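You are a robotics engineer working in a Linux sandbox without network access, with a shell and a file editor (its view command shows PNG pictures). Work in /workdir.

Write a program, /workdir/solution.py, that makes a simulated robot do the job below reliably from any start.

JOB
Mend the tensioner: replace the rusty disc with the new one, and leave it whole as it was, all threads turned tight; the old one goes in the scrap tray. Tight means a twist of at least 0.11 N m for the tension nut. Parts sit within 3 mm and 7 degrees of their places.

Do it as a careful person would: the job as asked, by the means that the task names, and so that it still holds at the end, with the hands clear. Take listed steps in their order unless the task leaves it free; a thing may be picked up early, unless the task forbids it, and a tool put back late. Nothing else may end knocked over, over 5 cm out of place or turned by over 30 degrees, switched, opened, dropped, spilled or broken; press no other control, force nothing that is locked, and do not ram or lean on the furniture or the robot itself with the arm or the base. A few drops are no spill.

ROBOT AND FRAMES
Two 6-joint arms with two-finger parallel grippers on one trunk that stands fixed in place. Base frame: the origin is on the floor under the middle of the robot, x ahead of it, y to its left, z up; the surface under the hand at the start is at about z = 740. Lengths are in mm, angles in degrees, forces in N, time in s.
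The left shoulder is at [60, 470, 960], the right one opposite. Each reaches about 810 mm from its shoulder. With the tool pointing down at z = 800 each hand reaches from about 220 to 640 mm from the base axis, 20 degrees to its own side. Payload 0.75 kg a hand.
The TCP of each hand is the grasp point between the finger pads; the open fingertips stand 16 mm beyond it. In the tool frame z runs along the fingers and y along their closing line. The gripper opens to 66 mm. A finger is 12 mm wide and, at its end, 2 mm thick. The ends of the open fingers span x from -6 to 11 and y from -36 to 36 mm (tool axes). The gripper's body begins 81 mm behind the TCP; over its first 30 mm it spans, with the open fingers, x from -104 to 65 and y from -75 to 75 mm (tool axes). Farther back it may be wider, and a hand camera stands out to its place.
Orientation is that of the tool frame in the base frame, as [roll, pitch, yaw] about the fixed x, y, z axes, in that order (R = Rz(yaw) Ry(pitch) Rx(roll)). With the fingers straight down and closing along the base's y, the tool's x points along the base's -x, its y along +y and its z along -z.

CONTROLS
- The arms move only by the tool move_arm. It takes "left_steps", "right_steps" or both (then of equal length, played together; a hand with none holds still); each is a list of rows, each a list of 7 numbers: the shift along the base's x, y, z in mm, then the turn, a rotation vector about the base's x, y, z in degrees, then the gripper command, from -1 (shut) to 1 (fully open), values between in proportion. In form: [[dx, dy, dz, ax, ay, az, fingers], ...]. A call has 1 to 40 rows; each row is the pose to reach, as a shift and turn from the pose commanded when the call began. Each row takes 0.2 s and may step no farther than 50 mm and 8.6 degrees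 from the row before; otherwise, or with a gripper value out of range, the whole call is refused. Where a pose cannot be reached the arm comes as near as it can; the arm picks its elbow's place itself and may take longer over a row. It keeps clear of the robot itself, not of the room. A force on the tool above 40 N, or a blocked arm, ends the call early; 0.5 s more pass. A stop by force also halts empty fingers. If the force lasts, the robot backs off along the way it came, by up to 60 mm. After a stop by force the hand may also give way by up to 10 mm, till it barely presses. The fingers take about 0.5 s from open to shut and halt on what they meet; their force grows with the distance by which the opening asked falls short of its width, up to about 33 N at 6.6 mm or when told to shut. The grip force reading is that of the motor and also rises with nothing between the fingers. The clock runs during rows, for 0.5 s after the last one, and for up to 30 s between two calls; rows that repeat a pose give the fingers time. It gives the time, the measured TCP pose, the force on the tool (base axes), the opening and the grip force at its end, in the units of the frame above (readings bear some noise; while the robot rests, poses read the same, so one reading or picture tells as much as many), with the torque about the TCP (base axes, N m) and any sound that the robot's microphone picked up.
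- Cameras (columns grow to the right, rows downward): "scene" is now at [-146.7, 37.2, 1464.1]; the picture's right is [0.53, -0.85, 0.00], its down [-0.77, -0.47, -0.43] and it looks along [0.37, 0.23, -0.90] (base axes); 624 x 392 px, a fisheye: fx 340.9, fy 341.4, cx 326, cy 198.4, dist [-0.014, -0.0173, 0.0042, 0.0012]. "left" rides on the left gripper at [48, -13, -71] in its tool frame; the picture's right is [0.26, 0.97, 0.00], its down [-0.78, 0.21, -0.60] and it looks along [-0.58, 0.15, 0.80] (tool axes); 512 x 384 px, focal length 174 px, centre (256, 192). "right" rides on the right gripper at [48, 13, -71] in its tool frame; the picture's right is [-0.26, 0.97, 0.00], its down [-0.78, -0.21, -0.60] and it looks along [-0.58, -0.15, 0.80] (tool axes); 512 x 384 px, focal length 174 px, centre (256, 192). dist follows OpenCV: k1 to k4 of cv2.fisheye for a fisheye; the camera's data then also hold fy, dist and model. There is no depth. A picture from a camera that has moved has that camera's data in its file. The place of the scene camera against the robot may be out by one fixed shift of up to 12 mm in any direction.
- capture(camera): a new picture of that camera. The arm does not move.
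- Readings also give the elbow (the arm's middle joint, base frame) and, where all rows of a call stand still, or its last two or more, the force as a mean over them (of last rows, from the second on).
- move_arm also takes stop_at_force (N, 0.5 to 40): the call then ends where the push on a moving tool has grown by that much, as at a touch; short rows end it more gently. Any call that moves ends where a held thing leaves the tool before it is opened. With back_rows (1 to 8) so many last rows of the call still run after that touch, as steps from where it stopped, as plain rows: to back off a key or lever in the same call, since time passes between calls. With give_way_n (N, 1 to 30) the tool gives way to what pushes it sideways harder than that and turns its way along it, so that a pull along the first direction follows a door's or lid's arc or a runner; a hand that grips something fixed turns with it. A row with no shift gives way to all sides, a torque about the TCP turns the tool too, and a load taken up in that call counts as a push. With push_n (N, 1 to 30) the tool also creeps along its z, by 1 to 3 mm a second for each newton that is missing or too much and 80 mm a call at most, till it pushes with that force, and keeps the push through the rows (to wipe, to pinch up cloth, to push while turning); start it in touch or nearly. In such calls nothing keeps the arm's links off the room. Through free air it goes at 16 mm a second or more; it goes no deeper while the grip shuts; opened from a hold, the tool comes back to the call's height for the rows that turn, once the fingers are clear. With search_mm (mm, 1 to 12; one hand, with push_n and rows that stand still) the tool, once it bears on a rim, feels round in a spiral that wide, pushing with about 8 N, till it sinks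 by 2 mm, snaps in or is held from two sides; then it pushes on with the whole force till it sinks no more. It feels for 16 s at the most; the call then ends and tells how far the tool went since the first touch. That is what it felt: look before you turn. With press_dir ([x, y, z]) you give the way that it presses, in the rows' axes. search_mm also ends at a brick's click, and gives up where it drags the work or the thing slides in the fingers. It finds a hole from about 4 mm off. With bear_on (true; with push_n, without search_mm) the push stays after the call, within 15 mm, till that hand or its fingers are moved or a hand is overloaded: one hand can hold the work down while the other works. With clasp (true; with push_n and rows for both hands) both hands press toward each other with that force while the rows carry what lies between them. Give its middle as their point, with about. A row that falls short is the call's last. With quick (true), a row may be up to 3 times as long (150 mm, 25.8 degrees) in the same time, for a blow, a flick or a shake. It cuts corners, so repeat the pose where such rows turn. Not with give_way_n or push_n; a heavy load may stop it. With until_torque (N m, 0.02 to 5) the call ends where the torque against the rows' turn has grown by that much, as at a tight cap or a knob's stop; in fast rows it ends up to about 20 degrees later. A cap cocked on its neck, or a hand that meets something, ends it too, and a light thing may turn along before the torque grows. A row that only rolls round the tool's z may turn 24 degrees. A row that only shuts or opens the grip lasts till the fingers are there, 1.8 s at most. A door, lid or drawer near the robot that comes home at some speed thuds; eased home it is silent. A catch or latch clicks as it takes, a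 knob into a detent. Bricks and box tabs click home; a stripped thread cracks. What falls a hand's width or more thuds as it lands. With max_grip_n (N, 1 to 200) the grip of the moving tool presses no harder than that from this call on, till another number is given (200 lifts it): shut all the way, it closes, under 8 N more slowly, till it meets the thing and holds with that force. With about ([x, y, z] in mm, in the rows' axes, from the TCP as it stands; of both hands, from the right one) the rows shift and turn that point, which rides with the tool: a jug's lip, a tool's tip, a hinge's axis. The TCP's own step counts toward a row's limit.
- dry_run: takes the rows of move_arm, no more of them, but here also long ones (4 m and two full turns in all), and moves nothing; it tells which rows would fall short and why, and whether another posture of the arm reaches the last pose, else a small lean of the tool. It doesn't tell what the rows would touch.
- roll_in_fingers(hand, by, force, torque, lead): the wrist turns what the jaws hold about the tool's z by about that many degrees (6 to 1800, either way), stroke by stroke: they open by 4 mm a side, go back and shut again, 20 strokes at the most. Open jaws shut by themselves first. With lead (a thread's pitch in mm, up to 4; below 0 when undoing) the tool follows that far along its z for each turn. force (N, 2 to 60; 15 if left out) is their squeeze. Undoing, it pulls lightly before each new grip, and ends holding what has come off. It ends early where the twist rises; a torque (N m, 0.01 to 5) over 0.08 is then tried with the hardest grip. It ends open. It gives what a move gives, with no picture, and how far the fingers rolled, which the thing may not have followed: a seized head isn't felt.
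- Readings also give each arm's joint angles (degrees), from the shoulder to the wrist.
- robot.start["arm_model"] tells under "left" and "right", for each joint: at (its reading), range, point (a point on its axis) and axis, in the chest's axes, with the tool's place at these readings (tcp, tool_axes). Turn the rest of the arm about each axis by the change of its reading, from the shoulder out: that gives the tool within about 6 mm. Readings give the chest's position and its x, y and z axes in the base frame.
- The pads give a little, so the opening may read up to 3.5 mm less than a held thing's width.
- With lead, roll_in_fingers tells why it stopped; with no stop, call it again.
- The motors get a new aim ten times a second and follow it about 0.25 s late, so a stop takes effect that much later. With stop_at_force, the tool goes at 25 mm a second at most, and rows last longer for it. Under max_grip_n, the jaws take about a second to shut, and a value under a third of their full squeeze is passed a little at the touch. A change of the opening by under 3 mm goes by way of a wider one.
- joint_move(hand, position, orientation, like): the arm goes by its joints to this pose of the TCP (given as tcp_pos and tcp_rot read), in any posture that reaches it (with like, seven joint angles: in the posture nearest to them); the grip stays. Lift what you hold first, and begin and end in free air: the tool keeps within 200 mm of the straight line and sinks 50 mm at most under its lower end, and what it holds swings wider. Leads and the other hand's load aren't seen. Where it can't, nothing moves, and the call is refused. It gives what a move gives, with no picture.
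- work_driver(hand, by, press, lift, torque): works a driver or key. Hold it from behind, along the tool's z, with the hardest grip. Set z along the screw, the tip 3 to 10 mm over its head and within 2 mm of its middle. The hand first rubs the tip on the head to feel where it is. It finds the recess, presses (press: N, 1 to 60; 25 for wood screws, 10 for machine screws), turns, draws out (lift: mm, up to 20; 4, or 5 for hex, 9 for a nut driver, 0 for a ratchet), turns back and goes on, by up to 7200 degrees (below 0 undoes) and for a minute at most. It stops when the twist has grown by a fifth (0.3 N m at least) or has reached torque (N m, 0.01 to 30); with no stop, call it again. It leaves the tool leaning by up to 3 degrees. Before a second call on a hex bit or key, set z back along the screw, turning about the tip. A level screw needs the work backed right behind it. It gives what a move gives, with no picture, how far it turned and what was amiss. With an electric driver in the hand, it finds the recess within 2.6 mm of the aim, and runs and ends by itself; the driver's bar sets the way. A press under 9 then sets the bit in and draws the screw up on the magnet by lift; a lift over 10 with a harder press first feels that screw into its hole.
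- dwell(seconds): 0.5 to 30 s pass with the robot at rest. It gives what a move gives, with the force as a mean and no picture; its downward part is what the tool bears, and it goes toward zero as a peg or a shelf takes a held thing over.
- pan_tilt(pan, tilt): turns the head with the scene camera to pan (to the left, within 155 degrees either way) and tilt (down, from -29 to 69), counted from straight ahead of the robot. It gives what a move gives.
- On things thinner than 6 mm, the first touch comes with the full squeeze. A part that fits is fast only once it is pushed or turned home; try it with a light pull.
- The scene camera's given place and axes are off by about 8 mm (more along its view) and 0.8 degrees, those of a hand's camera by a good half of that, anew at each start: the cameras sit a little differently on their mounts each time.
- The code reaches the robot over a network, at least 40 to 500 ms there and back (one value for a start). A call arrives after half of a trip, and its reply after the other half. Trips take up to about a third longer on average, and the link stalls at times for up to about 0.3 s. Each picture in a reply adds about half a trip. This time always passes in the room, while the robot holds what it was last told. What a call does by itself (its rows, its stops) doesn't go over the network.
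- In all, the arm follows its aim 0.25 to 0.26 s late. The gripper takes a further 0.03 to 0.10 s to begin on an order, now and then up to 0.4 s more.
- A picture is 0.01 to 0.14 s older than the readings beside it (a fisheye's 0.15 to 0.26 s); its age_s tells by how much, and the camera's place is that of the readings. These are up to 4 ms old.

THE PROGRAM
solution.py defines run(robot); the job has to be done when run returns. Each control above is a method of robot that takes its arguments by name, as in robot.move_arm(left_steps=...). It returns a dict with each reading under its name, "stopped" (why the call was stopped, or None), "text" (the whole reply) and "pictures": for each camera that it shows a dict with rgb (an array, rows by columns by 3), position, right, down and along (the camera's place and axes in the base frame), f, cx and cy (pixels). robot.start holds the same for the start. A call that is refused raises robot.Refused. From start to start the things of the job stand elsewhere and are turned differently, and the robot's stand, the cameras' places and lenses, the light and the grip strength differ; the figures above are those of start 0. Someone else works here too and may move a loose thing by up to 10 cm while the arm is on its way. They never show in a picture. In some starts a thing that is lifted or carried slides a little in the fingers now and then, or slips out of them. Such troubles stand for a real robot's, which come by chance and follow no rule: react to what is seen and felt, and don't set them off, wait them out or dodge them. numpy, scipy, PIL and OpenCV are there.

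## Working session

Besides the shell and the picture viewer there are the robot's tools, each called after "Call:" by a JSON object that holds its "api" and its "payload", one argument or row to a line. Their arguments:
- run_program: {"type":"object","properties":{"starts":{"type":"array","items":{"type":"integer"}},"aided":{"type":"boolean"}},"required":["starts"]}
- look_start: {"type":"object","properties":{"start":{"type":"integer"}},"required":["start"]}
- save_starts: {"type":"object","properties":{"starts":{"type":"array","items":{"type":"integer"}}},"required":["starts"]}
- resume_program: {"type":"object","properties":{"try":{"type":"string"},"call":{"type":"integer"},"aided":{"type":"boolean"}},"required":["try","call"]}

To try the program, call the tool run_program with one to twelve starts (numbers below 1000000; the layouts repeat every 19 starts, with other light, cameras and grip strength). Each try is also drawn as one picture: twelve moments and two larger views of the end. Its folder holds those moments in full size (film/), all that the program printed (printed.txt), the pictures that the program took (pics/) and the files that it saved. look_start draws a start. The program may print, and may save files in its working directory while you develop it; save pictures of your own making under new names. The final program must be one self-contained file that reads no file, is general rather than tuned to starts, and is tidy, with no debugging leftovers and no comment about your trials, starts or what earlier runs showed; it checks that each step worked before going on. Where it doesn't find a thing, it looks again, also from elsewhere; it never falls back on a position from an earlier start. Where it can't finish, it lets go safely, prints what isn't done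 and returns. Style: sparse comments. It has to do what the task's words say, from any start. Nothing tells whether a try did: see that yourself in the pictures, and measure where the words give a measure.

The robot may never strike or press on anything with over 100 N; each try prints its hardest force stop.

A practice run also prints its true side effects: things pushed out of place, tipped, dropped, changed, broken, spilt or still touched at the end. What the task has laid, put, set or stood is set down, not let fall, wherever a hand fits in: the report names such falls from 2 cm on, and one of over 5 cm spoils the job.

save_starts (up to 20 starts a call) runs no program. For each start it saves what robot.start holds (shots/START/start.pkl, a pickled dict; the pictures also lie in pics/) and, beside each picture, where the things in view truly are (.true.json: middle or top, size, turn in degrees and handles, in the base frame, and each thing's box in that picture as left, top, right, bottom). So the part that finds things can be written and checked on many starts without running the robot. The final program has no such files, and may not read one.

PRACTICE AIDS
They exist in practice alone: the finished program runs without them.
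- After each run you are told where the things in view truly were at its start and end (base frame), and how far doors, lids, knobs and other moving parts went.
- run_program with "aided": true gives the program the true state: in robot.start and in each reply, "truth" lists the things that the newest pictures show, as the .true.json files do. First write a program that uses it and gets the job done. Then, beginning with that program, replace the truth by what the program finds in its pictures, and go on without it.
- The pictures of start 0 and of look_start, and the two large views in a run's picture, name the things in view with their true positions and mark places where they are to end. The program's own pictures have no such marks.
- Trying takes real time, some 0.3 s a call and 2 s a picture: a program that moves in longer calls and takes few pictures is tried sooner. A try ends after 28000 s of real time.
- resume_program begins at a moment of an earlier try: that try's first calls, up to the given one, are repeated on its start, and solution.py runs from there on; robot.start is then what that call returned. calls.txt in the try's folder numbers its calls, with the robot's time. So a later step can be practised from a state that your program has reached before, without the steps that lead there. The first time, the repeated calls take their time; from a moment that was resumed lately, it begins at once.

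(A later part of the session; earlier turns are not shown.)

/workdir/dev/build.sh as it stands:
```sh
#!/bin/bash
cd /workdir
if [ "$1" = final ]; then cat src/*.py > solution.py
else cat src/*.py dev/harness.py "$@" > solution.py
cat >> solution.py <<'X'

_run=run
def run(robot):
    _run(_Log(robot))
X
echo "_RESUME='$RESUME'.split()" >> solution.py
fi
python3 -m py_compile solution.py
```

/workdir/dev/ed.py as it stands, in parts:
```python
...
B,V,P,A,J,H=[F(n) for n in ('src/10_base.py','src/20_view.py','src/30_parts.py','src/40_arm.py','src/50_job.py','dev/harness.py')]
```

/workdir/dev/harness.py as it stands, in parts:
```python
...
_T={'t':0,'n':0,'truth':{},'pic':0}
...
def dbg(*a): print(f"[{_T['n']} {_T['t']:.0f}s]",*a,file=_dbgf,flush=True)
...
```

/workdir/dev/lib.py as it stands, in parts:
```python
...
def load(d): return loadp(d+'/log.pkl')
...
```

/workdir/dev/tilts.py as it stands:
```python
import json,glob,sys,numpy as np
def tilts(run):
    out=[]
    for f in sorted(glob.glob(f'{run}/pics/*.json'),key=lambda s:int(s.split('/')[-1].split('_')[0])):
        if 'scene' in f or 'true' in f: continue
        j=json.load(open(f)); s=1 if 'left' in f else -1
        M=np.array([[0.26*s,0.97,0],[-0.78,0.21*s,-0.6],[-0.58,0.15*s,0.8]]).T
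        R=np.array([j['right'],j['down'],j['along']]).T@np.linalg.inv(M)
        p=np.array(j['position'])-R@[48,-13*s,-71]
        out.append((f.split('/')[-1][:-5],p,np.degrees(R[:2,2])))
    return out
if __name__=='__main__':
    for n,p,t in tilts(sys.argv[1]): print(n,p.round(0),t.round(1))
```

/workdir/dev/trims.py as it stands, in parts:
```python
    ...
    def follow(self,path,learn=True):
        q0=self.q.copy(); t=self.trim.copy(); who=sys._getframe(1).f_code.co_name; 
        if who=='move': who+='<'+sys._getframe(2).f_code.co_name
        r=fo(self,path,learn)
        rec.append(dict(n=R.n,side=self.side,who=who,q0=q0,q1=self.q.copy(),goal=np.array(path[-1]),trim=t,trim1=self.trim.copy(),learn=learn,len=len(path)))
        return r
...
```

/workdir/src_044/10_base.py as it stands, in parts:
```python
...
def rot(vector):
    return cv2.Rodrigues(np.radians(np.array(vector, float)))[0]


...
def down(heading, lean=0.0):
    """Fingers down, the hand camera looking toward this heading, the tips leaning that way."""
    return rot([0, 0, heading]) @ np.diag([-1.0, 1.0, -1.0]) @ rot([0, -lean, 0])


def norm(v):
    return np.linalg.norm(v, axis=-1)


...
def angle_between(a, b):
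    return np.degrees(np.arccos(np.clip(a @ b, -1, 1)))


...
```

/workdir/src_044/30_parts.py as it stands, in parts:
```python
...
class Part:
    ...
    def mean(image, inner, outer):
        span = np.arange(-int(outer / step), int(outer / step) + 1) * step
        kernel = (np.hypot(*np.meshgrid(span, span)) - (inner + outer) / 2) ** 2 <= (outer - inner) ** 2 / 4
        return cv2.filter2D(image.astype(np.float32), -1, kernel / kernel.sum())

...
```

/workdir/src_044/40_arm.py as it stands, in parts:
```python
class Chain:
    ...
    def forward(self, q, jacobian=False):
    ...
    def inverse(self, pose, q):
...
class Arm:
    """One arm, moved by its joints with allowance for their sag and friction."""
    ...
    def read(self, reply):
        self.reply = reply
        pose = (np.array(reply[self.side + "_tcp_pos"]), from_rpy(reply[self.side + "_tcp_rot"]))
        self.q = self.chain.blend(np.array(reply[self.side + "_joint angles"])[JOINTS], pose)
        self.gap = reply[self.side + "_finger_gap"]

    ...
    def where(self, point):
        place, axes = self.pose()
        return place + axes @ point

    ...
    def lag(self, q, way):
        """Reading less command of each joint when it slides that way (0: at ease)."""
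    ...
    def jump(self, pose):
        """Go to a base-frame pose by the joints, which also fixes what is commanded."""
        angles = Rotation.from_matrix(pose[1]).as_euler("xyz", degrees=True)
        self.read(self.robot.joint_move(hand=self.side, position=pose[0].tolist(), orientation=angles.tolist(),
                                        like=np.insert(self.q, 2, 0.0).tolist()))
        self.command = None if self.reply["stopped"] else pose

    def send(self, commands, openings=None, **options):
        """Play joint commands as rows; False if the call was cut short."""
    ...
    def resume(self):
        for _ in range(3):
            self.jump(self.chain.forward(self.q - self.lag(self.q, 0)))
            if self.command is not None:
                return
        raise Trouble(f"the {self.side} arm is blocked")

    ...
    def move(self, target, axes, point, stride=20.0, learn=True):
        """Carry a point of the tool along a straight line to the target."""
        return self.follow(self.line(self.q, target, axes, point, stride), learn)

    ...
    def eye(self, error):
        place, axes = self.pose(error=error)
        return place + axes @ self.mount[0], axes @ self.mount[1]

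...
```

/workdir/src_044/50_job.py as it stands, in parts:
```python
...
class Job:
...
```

```bash
cd /workdir && python3 - <<'E'
import pickle,numpy as np
np.set_printoptions(precision=2,suppress=True,linewidth=200)
D=pickle.load(open('/tmp/trims.pkl','rb'))
rows=[]
for run,rec in D.items():
    T=np.array([r['trim'].mean(0) for r in rec]); N=[r for r in rec if r['who']=='nudge']
    d=np.array([r['q1']-r['goal'] for r in N])
    print(run[5:],'nudges',len(N),'q3 %.0f'%np.median([r['q0'][2] for r in N]),'sagtrim3 min/mean/max',np.array([T[:,2].min(),T[:,2].mean(),T[:,2].max()]),'J2',np.array([T[:,1].min(),T[:,1].mean(),T[:,1].max()]),'drift3 %.2f sd %.2f'%(d[:,2].mean(),d[:,2].std()))
    rows+=[(r['q0'][2],r['trim'].mean(0)[2],(r['q1']-r['goal'])[2]) for r in N]
R=np.array(rows)
for lo,hi in ((30,46),(46,56),(56,70),(70,200)):
    m=(R[:,0]>=lo)&(R[:,0]<hi); print(lo,hi,m.sum(),np.polyfit(R[m,1],R[m,2],1),R[m,2].std())
    for a,b in ((-1,-.25),(-.25,-.1),(-.1,0),(0,.1),(.1,.25),(.25,1)):
        k=m&(R[:,1]>=a)&(R[:,1]<b)
        if k.sum(): print('    trim',a,b,k.sum(),'%.2f'%R[k,2].mean())
import collections
W=collections.defaultdict(list)
for rec in D.values():
    for r in rec:
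        if r['learn']: W[r['who']].append((r['trim1']-r['trim']).sum(0))
for k,v in W.items(): v=np.array(v); print(k,len(v),v.mean(0),v.std(0))
E
```

```text
043_start572 nudges 57 q3 77 sagtrim3 min/mean/max [-0.08  0.02  0.07] J2 [-0.17 -0.09  0.  ] drift3 -0.15 sd 0.35
043_start573 nudges 54 q3 52 sagtrim3 min/mean/max [-0.07  0.08  0.27] J2 [-0.12 -0.03  0.05] drift3 -0.00 sd 0.26
043_start574 nudges 48 q3 46 sagtrim3 min/mean/max [-0.22 -0.09  0.09] J2 [-0.09 -0.05  0.01] drift3 0.12 sd 0.22
043_start575 nudges 43 q3 44 sagtrim3 min/mean/max [-0.21 -0.02  0.15] J2 [-0.23 -0.12  0.  ] drift3 0.03 sd 0.25
043_start576 nudges 72 q3 43 sagtrim3 min/mean/max [-0.11  0.04  0.27] J2 [-0.18 -0.07  0.14] drift3 -0.15 sd 0.26
043_start577 nudges 33 q3 51 sagtrim3 min/mean/max [-0.12 -0.01  0.08] J2 [-0.13 -0.06  0.04] drift3 0.05 sd 0.16
043_start578 nudges 54 q3 79 sagtrim3 min/mean/max [-0.19  0.05  0.18] J2 [-0.19 -0.07  0.01] drift3 -0.15 sd 0.26
043_start579 nudges 54 q3 47 sagtrim3 min/mean/max [-0.    0.1   0.24] J2 [-0.15 -0.06  0.01] drift3 0.06 sd 0.21
043_start582 nudges 42 q3 52 sagtrim3 min/mean/max [0.   0.16 0.28] J2 [-0.12 -0.06  0.  ] drift3 0.04 sd 0.15
043_start584 nudges 63 q3 47 sagtrim3 min/mean/max [-0.12  0.02  0.17] J2 [-0.16 -0.03  0.07] drift3 -0.04 sd 0.21
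043_start585 nudges 25 q3 76 sagtrim3 min/mean/max [-0.18 -0.11  0.08] J2 [-0.16 -0.05  0.05] drift3 -0.03 sd 0.12
043_start587 nudges 41 q3 47 sagtrim3 min/mean/max [-0.1   0.06  0.25] J2 [-0.12 -0.05  0.02] drift3 0.10 sd 0.32
045_start614 nudges 42 q3 45 sagtrim3 min/mean/max [-0.07  0.09  0.22] J2 [-0.12 -0.06  0.04] drift3 -0.00 sd 0.26
30 46 227 [-0.55 -0.03] 0.3143882918350567
    trim -0.25 -0.1 25 0.15
    trim -0.1 0 75 -0.07
    trim 0 0.1 74 -0.03
    trim 0.1 0.25 50 -0.08
    trim 0.25 1 3 -0.43
46 56 216 [-0.11  0.02] 0.2961645707446927
    trim -0.25 -0.1 12 0.15
    trim -0.1 0 65 0.06
    trim 0 0.1 80 -0.06
    trim 0.1 0.25 49 0.02
    trim 0.25 1 10 0.02
56 70 21 [-1.03 -0.01] 0.18185408883177986
    trim -0.25 -0.1 1 0.23
    trim -0.1 0 4 0.01
    trim 0 0.1 8 -0.00
    trim 0.1 0.25 8 -0.19
70 200 164 [-0.05 -0.04] 0.08998682413484616
    trim -0.25 -0.1 30 -0.00
    trim -0.1 0 40 -0.05
    trim 0 0.1 64 -0.05
    trim 0.1 0.25 30 -0.02
move<use 19 [-0.   -0.11  0.07  0.   -0.    0.01] [0.03 0.04 0.06 0.   0.06 0.05]
travel 310 [ 0. -0. -0. -0.  0.  0.] [0.01 0.05 0.07 0.01 0.06 0.02]
move<settle 319 [ 0.  0. -0. -0.  0.  0.] [0.01 0.06 0.08 0.02 0.07 0.04]
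```

```bash
cd /workdir && python3 - <<'E'
# longest series of nudge-length calls in all whole runs since 026
import glob,collections
for run in sorted(glob.glob('runs/0[234]*')):
    if int(run[5:8])<26: continue
    try: L=[l.split() for l in open(run+'/calls.txt')]
    except: continue
    t=[float(l[1]) for l in L]; s=[];c=0
    for i in range(1,len(L)):
        if L[i][3]=='move_arm' and 1.6<t[i]-t[i-1]<2.45: c+=1
        else:
            if c: s.append(c)
            c=0
    if sum(x>=15 for x in s): print(run,len(L),sorted(s)[-6:])
E
ls -d runs/0[234]* | awk -F'[/_]' '$2>=26' | wc -l
```

```text
runs/028_start116 336 [3, 4, 5, 5, 7, 17]
runs/043_start584 361 [6, 7, 7, 10, 11, 21]
runs/044_start614 486 [15, 16, 18, 19, 19, 19]
96
```

```bash
cd /workdir
cat > solution.py <<'E'
def show(r):
    print(' | '.join(l for l in r['text'].split('\n') if not l.startswith(('right','chest','head','left_elbow','left_moment'))), r.get('stopped'))
def run(robot):
    show(robot.start)
E
```

```text
(no output)
```

Call:
{"api": "resume_program", "payload": {
  "try": "044_start614",
  "call": 239
}}

```text
start 614: the program ran to its end; ended at 518 s after 0 calls; force stops 0; side effects: tn nut is still touched; picture: runs/046_start614/film.png
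truly, at the start (base frame, mm): disc middle [396.0, 165.0, 753.0], turned -171.0 degrees; spring cup middle [490.0, 90.0, 814.0], turned -90.0 degrees; tension nut middle [490.0, 90.0, 843.0], turned -90.0 degrees; rusty disc middle [490.0, 90.0, 803.0], turned -90.0 degrees; scrap top [490.0, -45.0, 752.0], turned -90.0 degrees; scrap tray middle [490.0, -45.0, 759.0], turned -90.0 degrees; tensioner block middle [490.0, 90.0, 795.0], turned -90.0 degrees; service board middle [460.0, 90.0, 744.0], turned -90.0 degrees; embroidery hoop middle [654.0, 289.0, 744.0], turned -20.0 degrees
truly, at the end (base frame, mm): disc middle [490.0, 93.0, 803.0], turned -120.0 degrees; spring cup middle [490.0, 92.0, 814.0], turned -91.0 degrees; tension nut middle [489.0, 92.0, 848.0], turned -20.0 degrees; rusty disc middle [488.0, -46.0, 757.0], turned -92.0 degrees; scrap top [491.0, -45.0, 752.0], turned -90.0 degrees; tensioner block middle [489.0, 92.0, 795.0], turned -91.0 degrees; service board middle [461.0, 90.0, 744.0], turned -90.0 degrees; scrap tray middle [491.0, -45.0, 759.0], turned -90.0 degrees; embroidery hoop middle [654.0, 289.0, 744.0], turned -20.0 degrees; tensioner leaflet middle [780.0, 15.0, 873.0], turned -90.0 degrees; embroidery hoop middle [823.0, 303.0, 744.0], turned 40.0 degrees; lint roller middle [610.0, 510.0, 766.0], turned -85.0 degrees; sponge middle [700.0, 460.0, 756.0]
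time: 517.4 | left_tcp_pos: [487.0, 90.4, 856.4] | left_tcp_rot: [179.4, -0.1, -11.1] | left_force: [-28.1, 23.5, -8.2] | left_finger_gap: 30.6 | left_gripper_force: 19.7 | left_joint angles: [41.5, 51.9, 0.0, 46.2, 0.4, 81.5, -149.7] | left joints allow a turn about the tool's z of: [20.0, -320.0] None
```

Call:
{"api": "resume_program", "payload": {
  "try": "044_start614",
  "call": 241
}}

```text
start 614: the program ran to its end; ended at 522 s after 0 calls; force stops 0; side effects: tn nut is still touched; picture: runs/047_start614/film.png
truly, at the start (base frame, mm): disc middle [396.0, 165.0, 753.0], turned -171.0 degrees; spring cup middle [490.0, 90.0, 814.0], turned -90.0 degrees; tension nut middle [490.0, 90.0, 843.0], turned -90.0 degrees; rusty disc middle [490.0, 90.0, 803.0], turned -90.0 degrees; scrap top [490.0, -45.0, 752.0], turned -90.0 degrees; scrap tray middle [490.0, -45.0, 759.0], turned -90.0 degrees; tensioner block middle [490.0, 90.0, 795.0], turned -90.0 degrees; service board middle [460.0, 90.0, 744.0], turned -90.0 degrees; embroidery hoop middle [654.0, 289.0, 744.0], turned -20.0 degrees
truly, at the end (base frame, mm): disc middle [487.0, 93.0, 803.0], turned -122.0 degrees; spring cup middle [487.0, 92.0, 814.0], turned -93.0 degrees; tension spring middle [487.0, 92.0, 826.0], turned -100.0 degrees; tension nut middle [486.0, 93.0, 848.0], turned -22.0 degrees; rusty disc middle [488.0, -46.0, 757.0], turned -92.0 degrees; scrap top [491.0, -45.0, 752.0], turned -90.0 degrees; tensioner block middle [486.0, 93.0, 795.0], turned -93.0 degrees; service board middle [461.0, 90.0, 744.0], turned -90.0 degrees; scrap tray middle [491.0, -45.0, 759.0], turned -90.0 degrees; embroidery hoop middle [654.0, 289.0,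 744.0], turned -20.0 degrees; tensioner leaflet middle [780.0, 15.0, 873.0], turned -90.0 degrees; lint roller middle [610.0, 510.0, 766.0], turned -85.0 degrees; embroidery hoop middle [823.0, 303.0, 744.0], turned 40.0 degrees; sponge middle [700.0, 460.0, 756.0]
time: 521.6 | left_tcp_pos: [483.1, 90.6, 859.8] | left_tcp_rot: [179.9, 0.8, -11.6] | left_force: [10.1, -9.6, 1.7] | left_finger_gap: 30.9 | left_gripper_force: 7.0 | left_joint angles: [41.8, 51.9, 0.0, 45.5, 0.4, 83.2, -149.9] | left joints allow a turn about the tool's z of: [20.0, -320.0] None
```

Call:
{"api": "resume_program", "payload": {
  "try": "044_start614",
  "call": 244
}}

```text
start 614: the program ran to its end; ended at 528 s after 0 calls; force stops 0; side effects: none; picture: runs/048_start614/film.png
truly, at the start (base frame, mm): disc middle [396.0, 165.0, 753.0], turned -171.0 degrees; spring cup middle [490.0, 90.0, 814.0], turned -90.0 degrees; tension nut middle [490.0, 90.0, 843.0], turned -90.0 degrees; rusty disc middle [490.0, 90.0, 803.0], turned -90.0 degrees; scrap top [490.0, -45.0, 752.0], turned -90.0 degrees; scrap tray middle [490.0, -45.0, 759.0], turned -90.0 degrees; tensioner block middle [490.0, 90.0, 795.0], turned -90.0 degrees; service board middle [460.0, 90.0, 744.0], turned -90.0 degrees; embroidery hoop middle [654.0, 289.0, 744.0], turned -20.0 degrees
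truly, at the end (base frame, mm): disc middle [487.0, 93.0, 803.0], turned -122.0 degrees; spring cup middle [487.0, 92.0, 814.0], turned -93.0 degrees; tension spring middle [487.0, 92.0, 826.0], turned -100.0 degrees; tension nut middle [486.0, 93.0, 848.0], turned -19.0 degrees; rusty disc middle [488.0, -46.0, 757.0], turned -92.0 degrees; scrap top [491.0, -45.0, 752.0], turned -90.0 degrees; tensioner block middle [486.0, 93.0, 795.0], turned -93.0 degrees; service board middle [461.0, 90.0, 744.0], turned -90.0 degrees; scrap tray middle [491.0, -45.0, 759.0], turned -90.0 degrees; embroidery hoop middle [654.0, 289.0, 744.0], turned -20.0 degrees; tensioner leaflet middle [780.0, 15.0, 873.0], turned -90.0 degrees; lint roller middle [610.0, 510.0, 766.0], turned -85.0 degrees; embroidery hoop middle [823.0, 303.0, 744.0], turned 40.0 degrees; sponge middle [700.0, 460.0, 756.0]
time: 528.0 | left_tcp_pos: [482.5, 92.4, 849.2] | left_tcp_rot: [-178.5, 0.6, -118.4] | left_force: [-3.2, 2.5, -2.5] | left_finger_gap: 43.9 | left_gripper_force: 0.2 | left_joint angles: [42.2, 49.9, 0.0, 51.4, -1.0, 77.4, 103.9] | left joints allow a turn about the tool's z of: [280.0, -70.0] None
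```

Call:
{"api": "resume_program", "payload": {
  "try": "044_start614",
  "call": 245
}}

```text
start 614: the program ran to its end; ended at 530 s after 0 calls; force stops 0; side effects: none; picture: runs/049_start614/film.png
truly, at the start (base frame, mm): disc middle [396.0, 165.0, 753.0], turned -171.0 degrees; spring cup middle [490.0, 90.0, 814.0], turned -90.0 degrees; tension nut middle [490.0, 90.0, 843.0], turned -90.0 degrees; rusty disc middle [490.0, 90.0, 803.0], turned -90.0 degrees; scrap top [490.0, -45.0, 752.0], turned -90.0 degrees; scrap tray middle [490.0, -45.0, 759.0], turned -90.0 degrees; tensioner block middle [490.0, 90.0, 795.0], turned -90.0 degrees; service board middle [460.0, 90.0, 744.0], turned -90.0 degrees; embroidery hoop middle [654.0, 289.0, 744.0], turned -20.0 degrees
truly, at the end (base frame, mm): disc middle [487.0, 93.0, 803.0], turned -122.0 degrees; spring cup middle [487.0, 92.0, 814.0], turned -93.0 degrees; tension spring middle [487.0, 92.0, 826.0], turned -100.0 degrees; tension nut middle [486.0, 93.0, 848.0], turned -19.0 degrees; rusty disc middle [488.0, -46.0, 757.0], turned -92.0 degrees; scrap top [491.0, -45.0, 752.0], turned -90.0 degrees; tensioner block middle [486.0, 93.0, 795.0], turned -93.0 degrees; service board middle [461.0, 90.0, 744.0], turned -90.0 degrees; scrap tray middle [491.0, -45.0, 759.0], turned -90.0 degrees; embroidery hoop middle [654.0, 289.0, 744.0], turned -20.0 degrees; tensioner leaflet middle [780.0, 15.0, 873.0], turned -90.0 degrees; lint roller middle [610.0, 510.0, 766.0], turned -85.0 degrees; embroidery hoop middle [823.0, 303.0, 744.0], turned 40.0 degrees; sponge middle [700.0, 460.0, 756.0]
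time: 529.8 | left_tcp_pos: [481.0, 94.0, 846.2] | left_tcp_rot: [-178.9, 0.8, -118.5] | left_force: [-0.7, 0.3, -3.7] | left_finger_gap: 43.9 | left_gripper_force: 0.2 | left_joint angles: [42.2, 49.9, 0.0, 52.0, -1.0, 77.3, 103.9] | left joints allow a turn about the tool's z of: [280.0, -70.0] None
```

Call:
{"api": "resume_program", "payload": {
  "try": "044_start614",
  "call": 243
}}

```text
start 614: the program ran to its end; ended at 526 s after 0 calls; force stops 0; side effects: none; picture: runs/050_start614/film.png
truly, at the start (base frame, mm): disc middle [396.0, 165.0, 753.0], turned -171.0 degrees; spring cup middle [490.0, 90.0, 814.0], turned -90.0 degrees; tension nut middle [490.0, 90.0, 843.0], turned -90.0 degrees; rusty disc middle [490.0, 90.0, 803.0], turned -90.0 degrees; scrap top [490.0, -45.0, 752.0], turned -90.0 degrees; scrap tray middle [490.0, -45.0, 759.0], turned -90.0 degrees; tensioner block middle [490.0, 90.0, 795.0], turned -90.0 degrees; service board middle [460.0, 90.0, 744.0], turned -90.0 degrees; embroidery hoop middle [654.0, 289.0, 744.0], turned -20.0 degrees
truly, at the end (base frame, mm): disc middle [487.0, 93.0, 803.0], turned -122.0 degrees; spring cup middle [487.0, 92.0, 814.0], turned -93.0 degrees; tension spring middle [487.0, 92.0, 826.0], turned -100.0 degrees; tension nut middle [486.0, 93.0, 848.0], turned -19.0 degrees; rusty disc middle [488.0, -46.0, 757.0], turned -92.0 degrees; scrap top [491.0, -45.0, 752.0], turned -90.0 degrees; tensioner block middle [486.0, 93.0, 795.0], turned -93.0 degrees; service board middle [461.0, 90.0, 744.0], turned -90.0 degrees; scrap tray middle [491.0, -45.0, 759.0], turned -90.0 degrees; embroidery hoop middle [654.0, 289.0, 744.0], turned -20.0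 degrees; tensioner leaflet middle [780.0, 15.0, 873.0], turned -90.0 degrees; lint roller middle [610.0, 510.0, 766.0], turned -85.0 degrees; embroidery hoop middle [823.0, 303.0, 744.0], turned 40.0 degrees; sponge middle [700.0, 460.0, 756.0]
time: 526.3 | left_tcp_pos: [479.4, 93.4, 851.9] | left_tcp_rot: [179.3, 0.6, -118.3] | left_force: [-22.6, 20.6, -10.3] | left_finger_gap: 44.1 | left_gripper_force: 0.1 | left_joint angles: [42.1, 51.1, 0.0, 48.5, -0.4, 81.2, 103.9] | left joints allow a turn about the tool's z of: [280.0, -70.0] None
```

Call:
{"api": "resume_program", "payload": {
  "try": "044_start614",
  "call": 246
}}

```text
start 614: the program ran to its end; ended at 532 s after 0 calls; force stops 0; side effects: none; picture: runs/051_start614/film.png
truly, at the start (base frame, mm): disc middle [396.0, 165.0, 753.0], turned -171.0 degrees; spring cup middle [490.0, 90.0, 814.0], turned -90.0 degrees; tension nut middle [490.0, 90.0, 843.0], turned -90.0 degrees; rusty disc middle [490.0, 90.0, 803.0], turned -90.0 degrees; scrap top [490.0, -45.0, 752.0], turned -90.0 degrees; scrap tray middle [490.0, -45.0, 759.0], turned -90.0 degrees; tensioner block middle [490.0, 90.0, 795.0], turned -90.0 degrees; service board middle [460.0, 90.0, 744.0], turned -90.0 degrees; embroidery hoop middle [654.0, 289.0, 744.0], turned -20.0 degrees
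truly, at the end (base frame, mm): disc middle [487.0, 93.0, 803.0], turned -122.0 degrees; spring cup middle [487.0, 92.0, 814.0], turned -93.0 degrees; tension spring middle [487.0, 92.0, 826.0], turned -100.0 degrees; tension nut middle [486.0, 93.0, 848.0], turned -19.0 degrees; rusty disc middle [488.0, -46.0, 757.0], turned -92.0 degrees; scrap top [491.0, -45.0, 752.0], turned -90.0 degrees; tensioner block middle [486.0, 93.0, 795.0], turned -93.0 degrees; service board middle [461.0, 90.0, 744.0], turned -90.0 degrees; scrap tray middle [491.0, -45.0, 759.0], turned -90.0 degrees; embroidery hoop middle [654.0, 289.0, 744.0], turned -20.0 degrees; tensioner leaflet middle [780.0, 15.0, 873.0], turned -90.0 degrees; lint roller middle [610.0, 510.0, 766.0], turned -85.0 degrees; embroidery hoop middle [823.0, 303.0, 744.0], turned 40.0 degrees; sponge middle [700.0, 460.0, 756.0]
time: 531.6 | left_tcp_pos: [482.2, 94.7, 849.2] | left_tcp_rot: [-179.0, 0.5, -118.6] | left_force: [-14.0, 12.5, -4.1] | left_finger_gap: 43.9 | left_gripper_force: 0.2 | left_joint angles: [41.9, 49.9, 0.0, 51.4, -0.6, 77.8, 103.4] | left joints allow a turn about the tool's z of: [270.0, -70.0] None
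```

Call:
{"api": "resume_program", "payload": {
  "try": "044_start614",
  "call": 255
}}

```text
start 614: the program ran to its end; ended at 548 s after 0 calls; force stops 0; side effects: none; picture: runs/052_start614/film.png
truly, at the start (base frame, mm): disc middle [396.0, 165.0, 753.0], turned -171.0 degrees; spring cup middle [490.0, 90.0, 814.0], turned -90.0 degrees; tension nut middle [490.0, 90.0, 843.0], turned -90.0 degrees; rusty disc middle [490.0, 90.0, 803.0], turned -90.0 degrees; scrap top [490.0, -45.0, 752.0], turned -90.0 degrees; scrap tray middle [490.0, -45.0, 759.0], turned -90.0 degrees; tensioner block middle [490.0, 90.0, 795.0], turned -90.0 degrees; service board middle [460.0, 90.0, 744.0], turned -90.0 degrees; embroidery hoop middle [654.0, 289.0, 744.0], turned -20.0 degrees
truly, at the end (base frame, mm): disc middle [487.0, 93.0, 803.0], turned -122.0 degrees; spring cup middle [487.0, 92.0, 814.0], turned -93.0 degrees; tension spring middle [487.0, 92.0, 826.0], turned -100.0 degrees; tension nut middle [486.0, 93.0, 848.0], turned -19.0 degrees; rusty disc middle [488.0, -46.0, 757.0], turned -92.0 degrees; scrap top [491.0, -45.0, 752.0], turned -90.0 degrees; tensioner block middle [486.0, 93.0, 795.0], turned -93.0 degrees; service board middle [461.0, 90.0, 744.0], turned -90.0 degrees; scrap tray middle [491.0, -45.0, 759.0], turned -90.0 degrees; embroidery hoop middle [654.0, 289.0, 744.0], turned -20.0 degrees; tensioner leaflet middle [780.0, 15.0, 873.0], turned -90.0 degrees; lint roller middle [610.0, 510.0, 766.0], turned -85.0 degrees; embroidery hoop middle [823.0, 303.0, 744.0], turned 40.0 degrees; sponge middle [700.0, 460.0, 756.0]
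time: 547.5 | left_tcp_pos: [481.9, 90.6, 851.6] | left_tcp_rot: [-166.5, 4.5, -117.5] | left_force: [3.7, -5.0, -1.0] | left_finger_gap: 43.9 | left_gripper_force: 0.2 | left_joint angles: [44.9, 41.6, 0.0, 67.8, -9.5, 59.3, 110.9] | left joints allow a turn about the tool's z of: [280.0, -60.0] None
```

```bash
cd /workdir && cat > dev/exp_pi.py <<'E'

def run(robot):
    np.set_printoptions(suppress=True,precision=2,linewidth=200)
    arm=Arm(robot,'left')
    pose=(np.array([483.,90,960]),down(-42))
    arm.jump(pose)
    spin=-arm.spin*np.eye(6)[5]
    rng=np.random.default_rng(0)
    out=[]
    for by in list(np.arange(253.7,254.5,0.02)):
        arm.jump(pose)
        base=arm.chain.inverse(pose,arm.q)
        arm.send([base-spin*15*(i+1) for i in range(10)])
        rest=base-spin*150+rng.normal(0,0.2,6)*[0,1,1,1,1,0]
        arm.send([rest]+[rest+spin*by*(i+1)/12 for i in range(12)])
        out.append((by,*(arm.q-rest-spin*by)))
    out=np.array(out)
    print(out[:,1:].mean(0),out[:,1:].std(0))
    print(out[np.abs(out[:,4])>0.4])
    print(out[:,4])
E
cat src/*.py dev/exp_pi.py > solution.py
```

```text
(no output)
```

Call:
{"api": "run_program", "payload": {
  "starts": [614],
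  "aided": true
}}

```text
start 614: the program ran to its end; ended at 381 s after 124 calls; force stops 0; side effects: none; picture: runs/053_start614/film.png
truly, at the start (base frame, mm): disc middle [396.0, 165.0, 753.0], turned -171.0 degrees; spring cup middle [490.0, 90.0, 814.0], turned -90.0 degrees; tension nut middle [490.0, 90.0, 843.0], turned -90.0 degrees; rusty disc middle [490.0, 90.0, 803.0], turned -90.0 degrees; scrap top [490.0, -45.0, 752.0], turned -90.0 degrees; scrap tray middle [490.0, -45.0, 759.0], turned -90.0 degrees; tensioner block middle [490.0, 90.0, 795.0], turned -90.0 degrees; service board middle [460.0, 90.0, 744.0], turned -90.0 degrees; embroidery hoop middle [654.0, 289.0, 744.0], turned -20.0 degrees
truly, at the end (base frame, mm): disc middle [396.0, 165.0, 753.0], turned -171.0 degrees; spring cup middle [490.0, 90.0, 814.0], turned -90.0 degrees; tension nut middle [490.0, 90.0, 843.0], turned -90.0 degrees; rusty disc middle [490.0, 90.0, 803.0], turned -90.0 degrees; scrap top [490.0, -45.0, 752.0], turned -90.0 degrees; tensioner block middle [490.0, 90.0, 795.0], turned -90.0 degrees; service board middle [460.0, 90.0, 744.0], turned -90.0 degrees; scrap tray middle [490.0, -45.0, 759.0], turned -90.0 degrees; tensioner leaflet middle [780.0, 15.0, 873.0], turned -90.0 degrees; embroidery hoop middle [654.0, 289.0, 744.0], turned -20.0 degrees; lint roller middle [610.0, 510.0, 766.0], turned -85.0 degrees; embroidery hoop middle [823.0, 303.0, 744.0], turned 40.0 degrees
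[ 0.01  1.75  0.23 -0.01  0.08 -0.55] [0.02 0.22 0.86 0.07 0.49 0.17]
[]
[-0.05  0.08 -0.06  0.12  0.   -0.01 -0.   -0.01  0.02 -0.01 -0.09  0.07  0.02  0.03 -0.05 -0.02 -0.01 -0.03 -0.09  0.05 -0.12 -0.08 -0.13  0.11  0.14 -0.12  0.08 -0.07  0.   -0.11 -0.07 -0.02 -0.15
 -0.02  0.01 -0.03  0.05  0.02 -0.01  0.06 -0.03]
```

```bash
cd /workdir && cat > dev/exp_sync.py <<'E'

def run(robot):
    np.set_printoptions(suppress=True,precision=2,linewidth=200)
    import pickle
    start=dict(robot.start)
    old=pickle.load(open('/workdir/runs/045_start614/log.pkl','rb'))[2]
    class R:
        def __getattr__(s,n): return getattr(robot,n)
    r=R(); r.start={**old,**{k:v for k,v in start.items() if k!='pictures'}}
    arm=Arm(r,'left'); arm.opening=44
    q241=np.array([41.8,51.9,45.5,0.4,83.2,104.0])
    arm.command=arm.chain.forward(q241-arm.lag(q241,0))
    print('at 243',arm.q,start['left_moment'])
    for i in range(3):
        arm.follow([q241+[0,-3,0,0,0,0]],False); print('as recorded',arm.q-q241,arm.reply['left_moment'])
    arm.command=None
    for i in range(4):
        arm.follow([q241+[0,-3,0,0,0,0]],False); print('resynced',arm.q-q241,arm.reply['left_moment'])
E
cat src/*.py dev/exp_sync.py > solution.py
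```

```text
(no output)
```

Call:
{"api": "resume_program", "payload": {
  "try": "044_start614",
  "call": 243
}}

```text
start 614: the program ran to its end; ended at 540 s after 8 calls; force stops 0; side effects: none; picture: runs/054_start614/film.png
truly, at the start (base frame, mm): disc middle [396.0, 165.0, 753.0], turned -171.0 degrees; spring cup middle [490.0, 90.0, 814.0], turned -90.0 degrees; tension nut middle [490.0, 90.0, 843.0], turned -90.0 degrees; rusty disc middle [490.0, 90.0, 803.0], turned -90.0 degrees; scrap top [490.0, -45.0, 752.0], turned -90.0 degrees; scrap tray middle [490.0, -45.0, 759.0], turned -90.0 degrees; tensioner block middle [490.0, 90.0, 795.0], turned -90.0 degrees; service board middle [460.0, 90.0, 744.0], turned -90.0 degrees; embroidery hoop middle [654.0, 289.0, 744.0], turned -20.0 degrees
truly, at the end (base frame, mm): disc middle [487.0, 93.0, 803.0], turned -122.0 degrees; spring cup middle [487.0, 92.0, 814.0], turned -93.0 degrees; tension spring middle [487.0, 92.0, 826.0], turned -100.0 degrees; tension nut middle [486.0, 93.0, 848.0], turned -19.0 degrees; rusty disc middle [488.0, -46.0, 757.0], turned -92.0 degrees; scrap top [491.0, -45.0, 752.0], turned -90.0 degrees; tensioner block middle [486.0, 93.0, 795.0], turned -93.0 degrees; service board middle [461.0, 90.0, 744.0], turned -90.0 degrees; scrap tray middle [491.0, -45.0, 759.0], turned -90.0 degrees; embroidery hoop middle [654.0, 289.0, 744.0], turned -20.0 degrees; tensioner leaflet middle [780.0, 15.0, 873.0], turned -90.0 degrees; lint roller middle [610.0, 510.0, 766.0], turned -85.0 degrees; embroidery hoop middle [823.0, 303.0, 744.0], turned 40.0 degrees; sponge middle [700.0, 460.0, 756.0]
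at 243 [ 42.07  51.12  48.53  -0.41  81.21 103.86] [-0.26, -0.12, 0.04]
as recorded [ 0.4  -3.72  2.64 -1.11 -1.97  0.48] [-0.18, -0.37, -0.02]
as recorded [ 0.42 -3.71  3.39 -1.03 -2.3   0.48] [-0.13, 0.0, -0.02]
as recorded [ 0.4  -3.76  3.44 -1.03 -2.18  0.48] [-0.21, -0.3, 0.0]
resynced [ 0.07 -3.01  0.18 -0.   -0.02  0.  ] [0.07, -0.09, -0.01]
resynced [ 0.07 -3.04  0.28 -0.18 -0.29  0.01] [0.32, 0.18, 0.02]
resynced [-0.04 -3.06  0.43  0.19 -0.08 -0.17] [-0.18, -0.33, 0.0]
resynced [-0.02 -3.07 -0.22 -0.1   0.36 -0.09] [0.09, -0.02, -0.01]
```

```bash
cd /workdir
python3 - <<'E'
import pickle,numpy as np
np.set_printoptions(precision=2,suppress=True,linewidth=200)
D=pickle.load(open('/tmp/trims.pkl','rb'))
for kind in ('nudge','travel','move<settle'):
    R=[(run,r) for run,rec in D.items() for r in rec if r['who']==kind]
    M=np.abs(np.array([r['q1']-r['goal'] for _,r in R]))
    print(kind,len(M)); print(np.percentile(M,[50,90,99,100],axis=0))
    bad=(M>[0.8,1.5,1.8,0.55,1.5,1.5]).any(1)
    for i in np.where(bad)[0]: print('   ',R[i][0],R[i][1]['n'],R[i][1]['q1']-R[i][1]['goal'],R[i][1]['q0'][2].round())
# lean gathered in a series of nudges
L=[]
for run,rec in D.items():
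    s=None
    for r in rec:
        if r['who']!='nudge': s=None; continue
        if s is None or r['n']>last+1: s=r['q0']
        last=r['n']; d=r['q1']-s; L.append(np.hypot(d[1]+d[2]+d[4],d[3]))
print(np.percentile(L,[50,90,97,99,100]))
E
```

```text
nudge 628
[[0.03 0.04 0.1  0.03 0.2  0.03]
 [0.1  0.25 0.47 0.12 0.45 0.19]
 [0.18 0.43 0.78 0.25 0.71 0.33]
 [0.37 0.55 1.7  0.3  1.23 0.52]]
travel 310
[[0.08 0.19 0.24 0.07 0.16 0.11]
 [0.19 0.83 0.66 0.17 0.45 0.26]
 [0.24 1.37 1.08 0.27 0.79 0.49]
 [0.3  4.84 3.99 0.39 9.33 0.7 ]]
    runs/043_start575 120 [ 0.16 -4.84 -3.99 -0.12  9.33  0.31] 40.0
move<settle 319
[[0.04 0.12 0.2  0.07 0.18 0.1 ]
 [0.12 0.34 0.53 0.16 0.4  0.22]
 [0.19 0.52 1.04 0.26 0.68 0.4 ]
 [0.2  0.58 1.17 0.35 0.9  0.43]]
[0.32 0.73 1.06 1.44 2.9 ]
```

```bash
cd /workdir && python3 - <<'E'
exec(open('dev/ed.py').read())
A.r('''        if learn:
            slid =''','''        if learn and (np.abs(self.q - path[-1])[2:5] > [1.8, 0.55, 1.5]).any():
            self.command = None  # more than friction: the commanded pose is not the one on record
        elif learn:
            slid =''')
A.r('''        extra = 0
        for leeway in np.linspace(1, 2, 16):
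            error = (target - self.where(point)) / leeway
            if norm(error[:2]) < across and abs(error[2]) < along:
                return True
            if self.q[2] < 36:
                self.move(target, axes, point)
''','''        extra, pointing = 0, self.pose()[1][:, 2]
        for leeway in np.linspace(1, 2, 16):
            error = (target - self.where(point)) / leeway
            if crept := angle_between(pointing, self.pose()[1][:, 2]) > 2:
                self.resume()
            elif norm(error[:2]) < across and abs(error[2]) < along:
                return True
            if crept or self.q[2] < 36:
                self.move(target, axes, point)
                pointing = self.pose()[1][:, 2]
''')
J.r('''        """Ease the block a little toward the shoulder, by its nut, if the hand cannot stand upright at it."""''',
'''        """Ease the block by its nut: nearer if the hand cannot stand upright at it, back if it has strayed."""''')
J.r('''        if self.lean < 1.5 or norm(goal - place) < 8 or nut.place[2] > nut.seat + 3:
''','''        well_placed = self.lean < 1.5 and norm(place[:2]) < self.MOST_SHIFT + 10
        if well_placed or norm(goal - place) < 8 or nut.place[2] > nut.seat + 3:
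''')
E
cat dev/ed.py; diff -r src src_044
cat > dev/desync.py <<'E'

_rng=np.random.default_rng(1); _send0=Arm.send; _T['next']=12
def _send1(self,*a,**k):
    if _T['n']>=_T['next'] and self.command is not None and len(a[0])>7:
        _T['next']=_T['n']+_rng.integers(20,50); ang=_rng.uniform(0,6.3); m=_rng.uniform(0.6,1.6)
        self.command=(self.command[0],self.command[1]@rot([m*np.cos(ang),m*np.sin(ang),0])); dbg('## DESYNC %.1f'%m)
    return _send0(self,*a,**k)
Arm.send=_send1
_res0=Arm.resume
def _res1(self): dbg('## resume'); return _res0(self)
Arm.resume=_res1
_dn=Job.draw_near
def _dn1(s):
    if s.disc.on_post and s.nut.place[2]<s.nut.seat+2.5 and not _T.get('strayed') and s.lean<1.5:
        _T['strayed']=1; fp=s.face_post
        def fake(): fp(); s.lean=25; s.face_post=fp
        s.face_post=fake; s.MOST_SHIFT=50; _dn(s); s.MOST_SHIFT=28; dbg('## STRAYED',s.arm.error[9:])
    return _dn(s)
Job.draw_near=_dn1
E
dev/build.sh dev/desync.py
```

```text
class F:
    def __init__(s,n): s.p='/workdir/'+n; s.s=open(s.p).read()
    def r(s,a,b):
        assert a in s.s,a; s.s=s.s.replace(a,b); open(s.p,'w').write(s.s); return s
    def cut(s,a,z,b):
        i=s.s.index(a); j=s.s.index(z,i+1) if z else len(s.s); s.s=s.s[:i]+b+s.s[j:]; open(s.p,'w').write(s.s); return s
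B,V,P,A,J,H=[F(n) for n in ('src/10_base.py','src/20_view.py','src/30_parts.py','src/40_arm.py','src/50_job.py','dev/harness.py')]
diff -r src/40_arm.py src_044/40_arm.py
172,174c172
<         if learn and (np.abs(self.q - path[-1])[2:5] > [1.8, 0.55, 1.5]).any():
<             self.command = None  # more than friction: the commanded pose is not the one on record
<         elif learn:
---
>         if learn:
224c222
<         extra, pointing = 0, self.pose()[1][:, 2]
---
>         extra = 0
227,229c225
<             if crept := angle_between(pointing, self.pose()[1][:, 2]) > 2:
<                 self.resume()
<             elif norm(error[:2]) < across and abs(error[2]) < along:
---
>             if norm(error[:2]) < across and abs(error[2]) < along:
231c227
<             if crept or self.q[2] < 36:
---
>             if self.q[2] < 36:
233d228
<                 pointing = self.pose()[1][:, 2]
diff -r src/50_job.py src_044/50_job.py
508c508
<         """Ease the block by its nut: nearer if the hand cannot stand upright at it, back if it has strayed."""
---
>         """Ease the block a little toward the shoulder, by its nut, if the hand cannot stand upright at it."""
514,515c514
<         well_placed = self.lean < 1.5 and norm(place[:2]) < self.MOST_SHIFT + 10
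<         if well_placed or norm(goal - place) < 8 or nut.place[2] > nut.seat + 3:
---
>         if self.lean < 1.5 or norm(goal - place) < 8 or nut.place[2] > nut.seat + 3:
```

Call:
{"api": "run_program", "payload": {
  "starts": [614,608,617,612,610],
  "aided": true
}}

```text
start 614: the program ran to its end; ended at 776 s after 376 calls; force stops 2, the hardest at 40 N; side effects: none; picture: runs/055_start614/film.png
truly, at the start (base frame, mm): disc middle [396.0, 165.0, 753.0], turned -171.0 degrees; spring cup middle [490.0, 90.0, 814.0], turned -90.0 degrees; tension nut middle [490.0, 90.0, 843.0], turned -90.0 degrees; rusty disc middle [490.0, 90.0, 803.0], turned -90.0 degrees; scrap top [490.0, -45.0, 752.0], turned -90.0 degrees; scrap tray middle [490.0, -45.0, 759.0], turned -90.0 degrees; tensioner block middle [490.0, 90.0, 795.0], turned -90.0 degrees; service board middle [460.0, 90.0, 744.0], turned -90.0 degrees; embroidery hoop middle [654.0, 289.0, 744.0], turned -20.0 degrees
truly, at the end (base frame, mm): disc middle [466.0, 115.0, 803.0], turned 119.0 degrees; spring cup middle [466.0, 115.0, 814.0], turned -84.0 degrees; tension nut middle [465.0, 115.0, 843.0], turned -137.0 degrees; rusty disc middle [493.0, -48.0, 757.0], turned -81.0 degrees; scrap top [490.0, -45.0, 752.0], turned -90.0 degrees; lint roller middle [610.0, 510.0, 766.0], turned -85.0 degrees; tensioner block middle [465.0, 115.0, 795.0], turned -83.0 degrees; service board middle [460.0, 90.0, 744.0], turned -90.0 degrees; embroidery hoop middle [654.0, 289.0, 744.0], turned -20.0 degrees
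The tensioner is mended, its nut tight at 0.22 N m, the rusty disc in the tray.

start 608: the program ran to its end; ended at 735 s after 427 calls; force stops 0; side effects: none; picture: runs/055_start608/film.png
truly, at the start (base frame, mm): disc middle [288.0, 174.0, 753.0], turned 158.0 degrees; spring cup middle [340.0, -10.0, 814.0], turned -90.0 degrees; tension spring middle [340.0, -10.0, 826.0], turned -90.0 degrees; tension nut middle [340.0, -10.0, 843.0], turned -90.0 degrees; rusty disc middle [340.0, -10.0, 803.0], turned -90.0 degrees; scrap top [340.0, -145.0, 752.0], turned -90.0 degrees; embroidery hoop middle [504.0, 189.0, 744.0], turned -20.0 degrees; tensioner block middle [340.0, -10.0, 795.0], turned -90.0 degrees; service board middle [310.0, -10.0, 744.0], turned -90.0 degrees; lint roller middle [460.0, 410.0, 766.0], turned -85.0 degrees; scrap tray middle [340.0, -145.0, 759.0], turned -90.0 degrees; sponge middle [550.0, 360.0, 756.0]; tensioner leaflet middle [630.0, -85.0, 873.0], turned -90.0 degrees; embroidery hoop middle [673.0, 202.0, 744.0], turned 40.0 degrees
truly, at the end (base frame, mm): disc middle [325.0, -39.0, 803.0], turned 128.0 degrees; spring cup middle [325.0, -38.0, 814.0], turned -86.0 degrees; tension spring middle [325.0, -38.0, 826.0], turned -60.0 degrees; tension nut middle [325.0, -39.0, 843.0], turned -156.0 degrees; rusty disc middle [339.0, -156.0, 757.0], turned -88.0 degrees; scrap top [340.0, -155.0, 752.0], turned -83.0 degrees; lint roller middle [460.0, 410.0, 766.0], turned -85.0 degrees; sponge middle [550.0, 360.0, 756.0]; scrap tray middle [340.0, -155.0, 759.0], turned -83.0 degrees; embroidery hoop middle [504.0, 189.0, 744.0], turned -20.0 degrees; linen square middle [593.0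, -523.0, 753.0], its own corners [[459.0, -390.0, 753.0], [467.0, -647.0, 759.0], [710.0, -648.0, 753.0], [704.0, -392.0, 759.0]], 100% lying open; wool pressing mat middle [590.0, -520.0, 746.0], turned -90.0 degrees; folded fabric middle [670.0, 440.0, 748.0], turned -87.0 degrees; tensioner block middle [325.0, -39.0, 795.0], turned -75.0 degrees
The tensioner is mended, its nut tight at 0.24 N m, the rusty disc in the tray.

start 617: the program ran to its end; ended at 712 s after 398 calls; force stops 0; side effects: none; picture: runs/055_start617/film.png
truly, at the start (base frame, mm): disc middle [345.0, 97.0, 753.0], turned 2.0 degrees; spring cup middle [440.0, -10.0, 814.0], turned -90.0 degrees; tension spring middle [440.0, -10.0, 826.0], turned -90.0 degrees; tension nut middle [440.0, -10.0, 843.0], turned -90.0 degrees; rusty disc middle [440.0, -10.0, 803.0], turned -90.0 degrees; scrap top [440.0, -145.0, 752.0], turned -90.0 degrees; tensioner block middle [440.0, -10.0, 795.0], turned -90.0 degrees; service board middle [410.0, -10.0, 744.0], turned -90.0 degrees; scrap tray middle [440.0, -145.0, 759.0], turned -90.0 degrees; embroidery hoop middle [604.0, 189.0, 744.0], turned -20.0 degrees; lint roller middle [560.0, 410.0, 766.0], turned -85.0 degrees
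truly, at the end (base frame, mm): disc middle [422.0, -37.0, 803.0], turned 14.0 degrees; spring cup middle [422.0, -37.0, 814.0], turned -63.0 degrees; tension spring middle [421.0, -37.0, 826.0], turned -64.0 degrees; tension nut middle [422.0, -37.0, 843.0], turned -163.0 degrees; rusty disc middle [442.0, -152.0, 757.0], turned -81.0 degrees; scrap top [444.0, -153.0, 752.0], turned -84.0 degrees; lint roller middle [560.0, 410.0, 766.0], turned -85.0 degrees; scrap tray middle [444.0, -153.0, 759.0], turned -84.0 degrees; sponge middle [650.0, 360.0, 756.0]; embroidery hoop middle [604.0, 189.0, 744.0], turned -20.0 degrees
The tensioner is mended, its nut tight at 0.20 N m, the rusty disc in the tray.

start 612: the program ran to its end; ended at 817 s after 381 calls; force stops 0; side effects: none; picture: runs/055_start612/film.png
truly, at the start (base frame, mm): disc middle [424.0, 198.0, 753.0], turned -46.0 degrees; spring cup middle [440.0, 40.0, 814.0], turned -90.0 degrees; tension nut middle [440.0, 40.0, 843.0], turned -90.0 degrees; rusty disc middle [440.0, 40.0, 803.0], turned -90.0 degrees; scrap top [440.0, -95.0, 752.0], turned -90.0 degrees; scrap tray middle [440.0, -95.0, 759.0], turned -90.0 degrees; tensioner block middle [440.0, 40.0, 795.0], turned -90.0 degrees; service board middle [410.0, 40.0, 744.0], turned -90.0 degrees; tensioner leaflet middle [730.0, -35.0, 873.0], turned -90.0 degrees; embroidery hoop middle [604.0, 239.0, 744.0], turned -20.0 degrees
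truly, at the end (base frame, mm): disc middle [418.0, 65.0, 803.0], turned -50.0 degrees; spring cup middle [418.0, 65.0, 814.0], turned -79.0 degrees; tension nut middle [418.0, 65.0, 843.0], turned -119.0 degrees; rusty disc middle [442.0, -94.0, 757.0], turned -101.0 degrees; scrap top [441.0, -95.0, 752.0], turned -90.0 degrees; lint roller middle [560.0, 460.0, 766.0], turned -85.0 degrees; sponge middle [650.0, 410.0, 756.0]; embroidery hoop middle [604.0, 239.0, 744.0], turned -20.0 degrees; scrap tray middle [441.0, -95.0, 759.0], turned -90.0 degrees; tensioner block middle [418.0, 65.0, 795.0], turned -81.0 degrees
The tensioner is mended, its nut tight at 0.20 N m, the rusty disc in the tray.

start 610: the program ran to its end; ended at 736 s after 421 calls; force stops 0; side effects: none; picture: runs/055_start610/film.png
truly, at the start (base frame, mm): disc middle [419.0, 26.0, 750.0], turned -169.0 degrees; spring cup middle [340.0, -60.0, 814.0], turned -90.0 degrees; tension nut middle [340.0, -60.0, 843.0], turned -90.0 degrees; rusty disc middle [340.0, -60.0, 803.0], turned -90.0 degrees; scrap top [340.0, -195.0, 752.0], turned -90.0 degrees; tensioner block middle [340.0, -60.0, 795.0], turned -90.0 degrees; scrap tray middle [340.0, -195.0, 759.0], turned -90.0 degrees; service board middle [310.0, -60.0, 744.0], turned -90.0 degrees; tensioner leaflet middle [630.0, -135.0, 873.0], turned -90.0 degrees; embroidery hoop middle [504.0, 139.0, 744.0], turned -20.0 degrees; lint roller middle [460.0, 360.0, 766.0], turned -85.0 degrees; sponge middle [550.0, 310.0, 756.0]; linen square middle [593.0, -573.0, 753.0], its own corners [[459.0, -440.0, 753.0], [467.0, -697.0, 759.0], [710.0, -698.0, 753.0], [704.0, -442.0, 759.0]], 100% lying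 open; wool pressing mat middle [590.0, -570.0, 746.0], turned -90.0 degrees; embroidery hoop middle [673.0, 152.0, 744.0], turned 40.0 degrees
truly, at the end (base frame, mm): disc middle [327.0, -83.0, 803.0], turned -100.0 degrees; spring cup middle [328.0, -83.0, 814.0], turned -69.0 degrees; tension nut middle [327.0, -84.0, 843.0], turned -113.0 degrees; rusty disc middle [340.0, -200.0, 757.0], turned -96.0 degrees; scrap top [340.0, -200.0, 752.0], turned -86.0 degrees; lint roller middle [460.0, 360.0, 766.0], turned -85.0 degrees; scrap tray middle [340.0, -200.0, 759.0], turned -86.0 degrees; sponge middle [550.0, 310.0, 756.0]; tensioner block middle [327.0, -84.0, 795.0], turned -68.0 degrees; linen square middle [593.0, -573.0, 753.0], its own corners [[459.0, -440.0, 753.0], [467.0, -697.0, 759.0], [710.0, -698.0, 753.0], [704.0, -442.0, 759.0]], 100% lying open; wool pressing mat middle [590.0, -570.0, 746.0], turned -90.0 degrees; embroidery hoop middle [504.0, 139.0, 744.0], turned -20.0 degrees; tensioner leaflet middle [630.0, -135.0, 873.0], turned -90.0 degrees; service board middle [310.0, -60.0, 744.0], turned -90.0 degrees; folded fabric middle [670.0, 390.0, 748.0], turned -87.0 degrees
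The tensioner is mended, its nut tight at 0.20 N m, the rusty disc in the tray.
```

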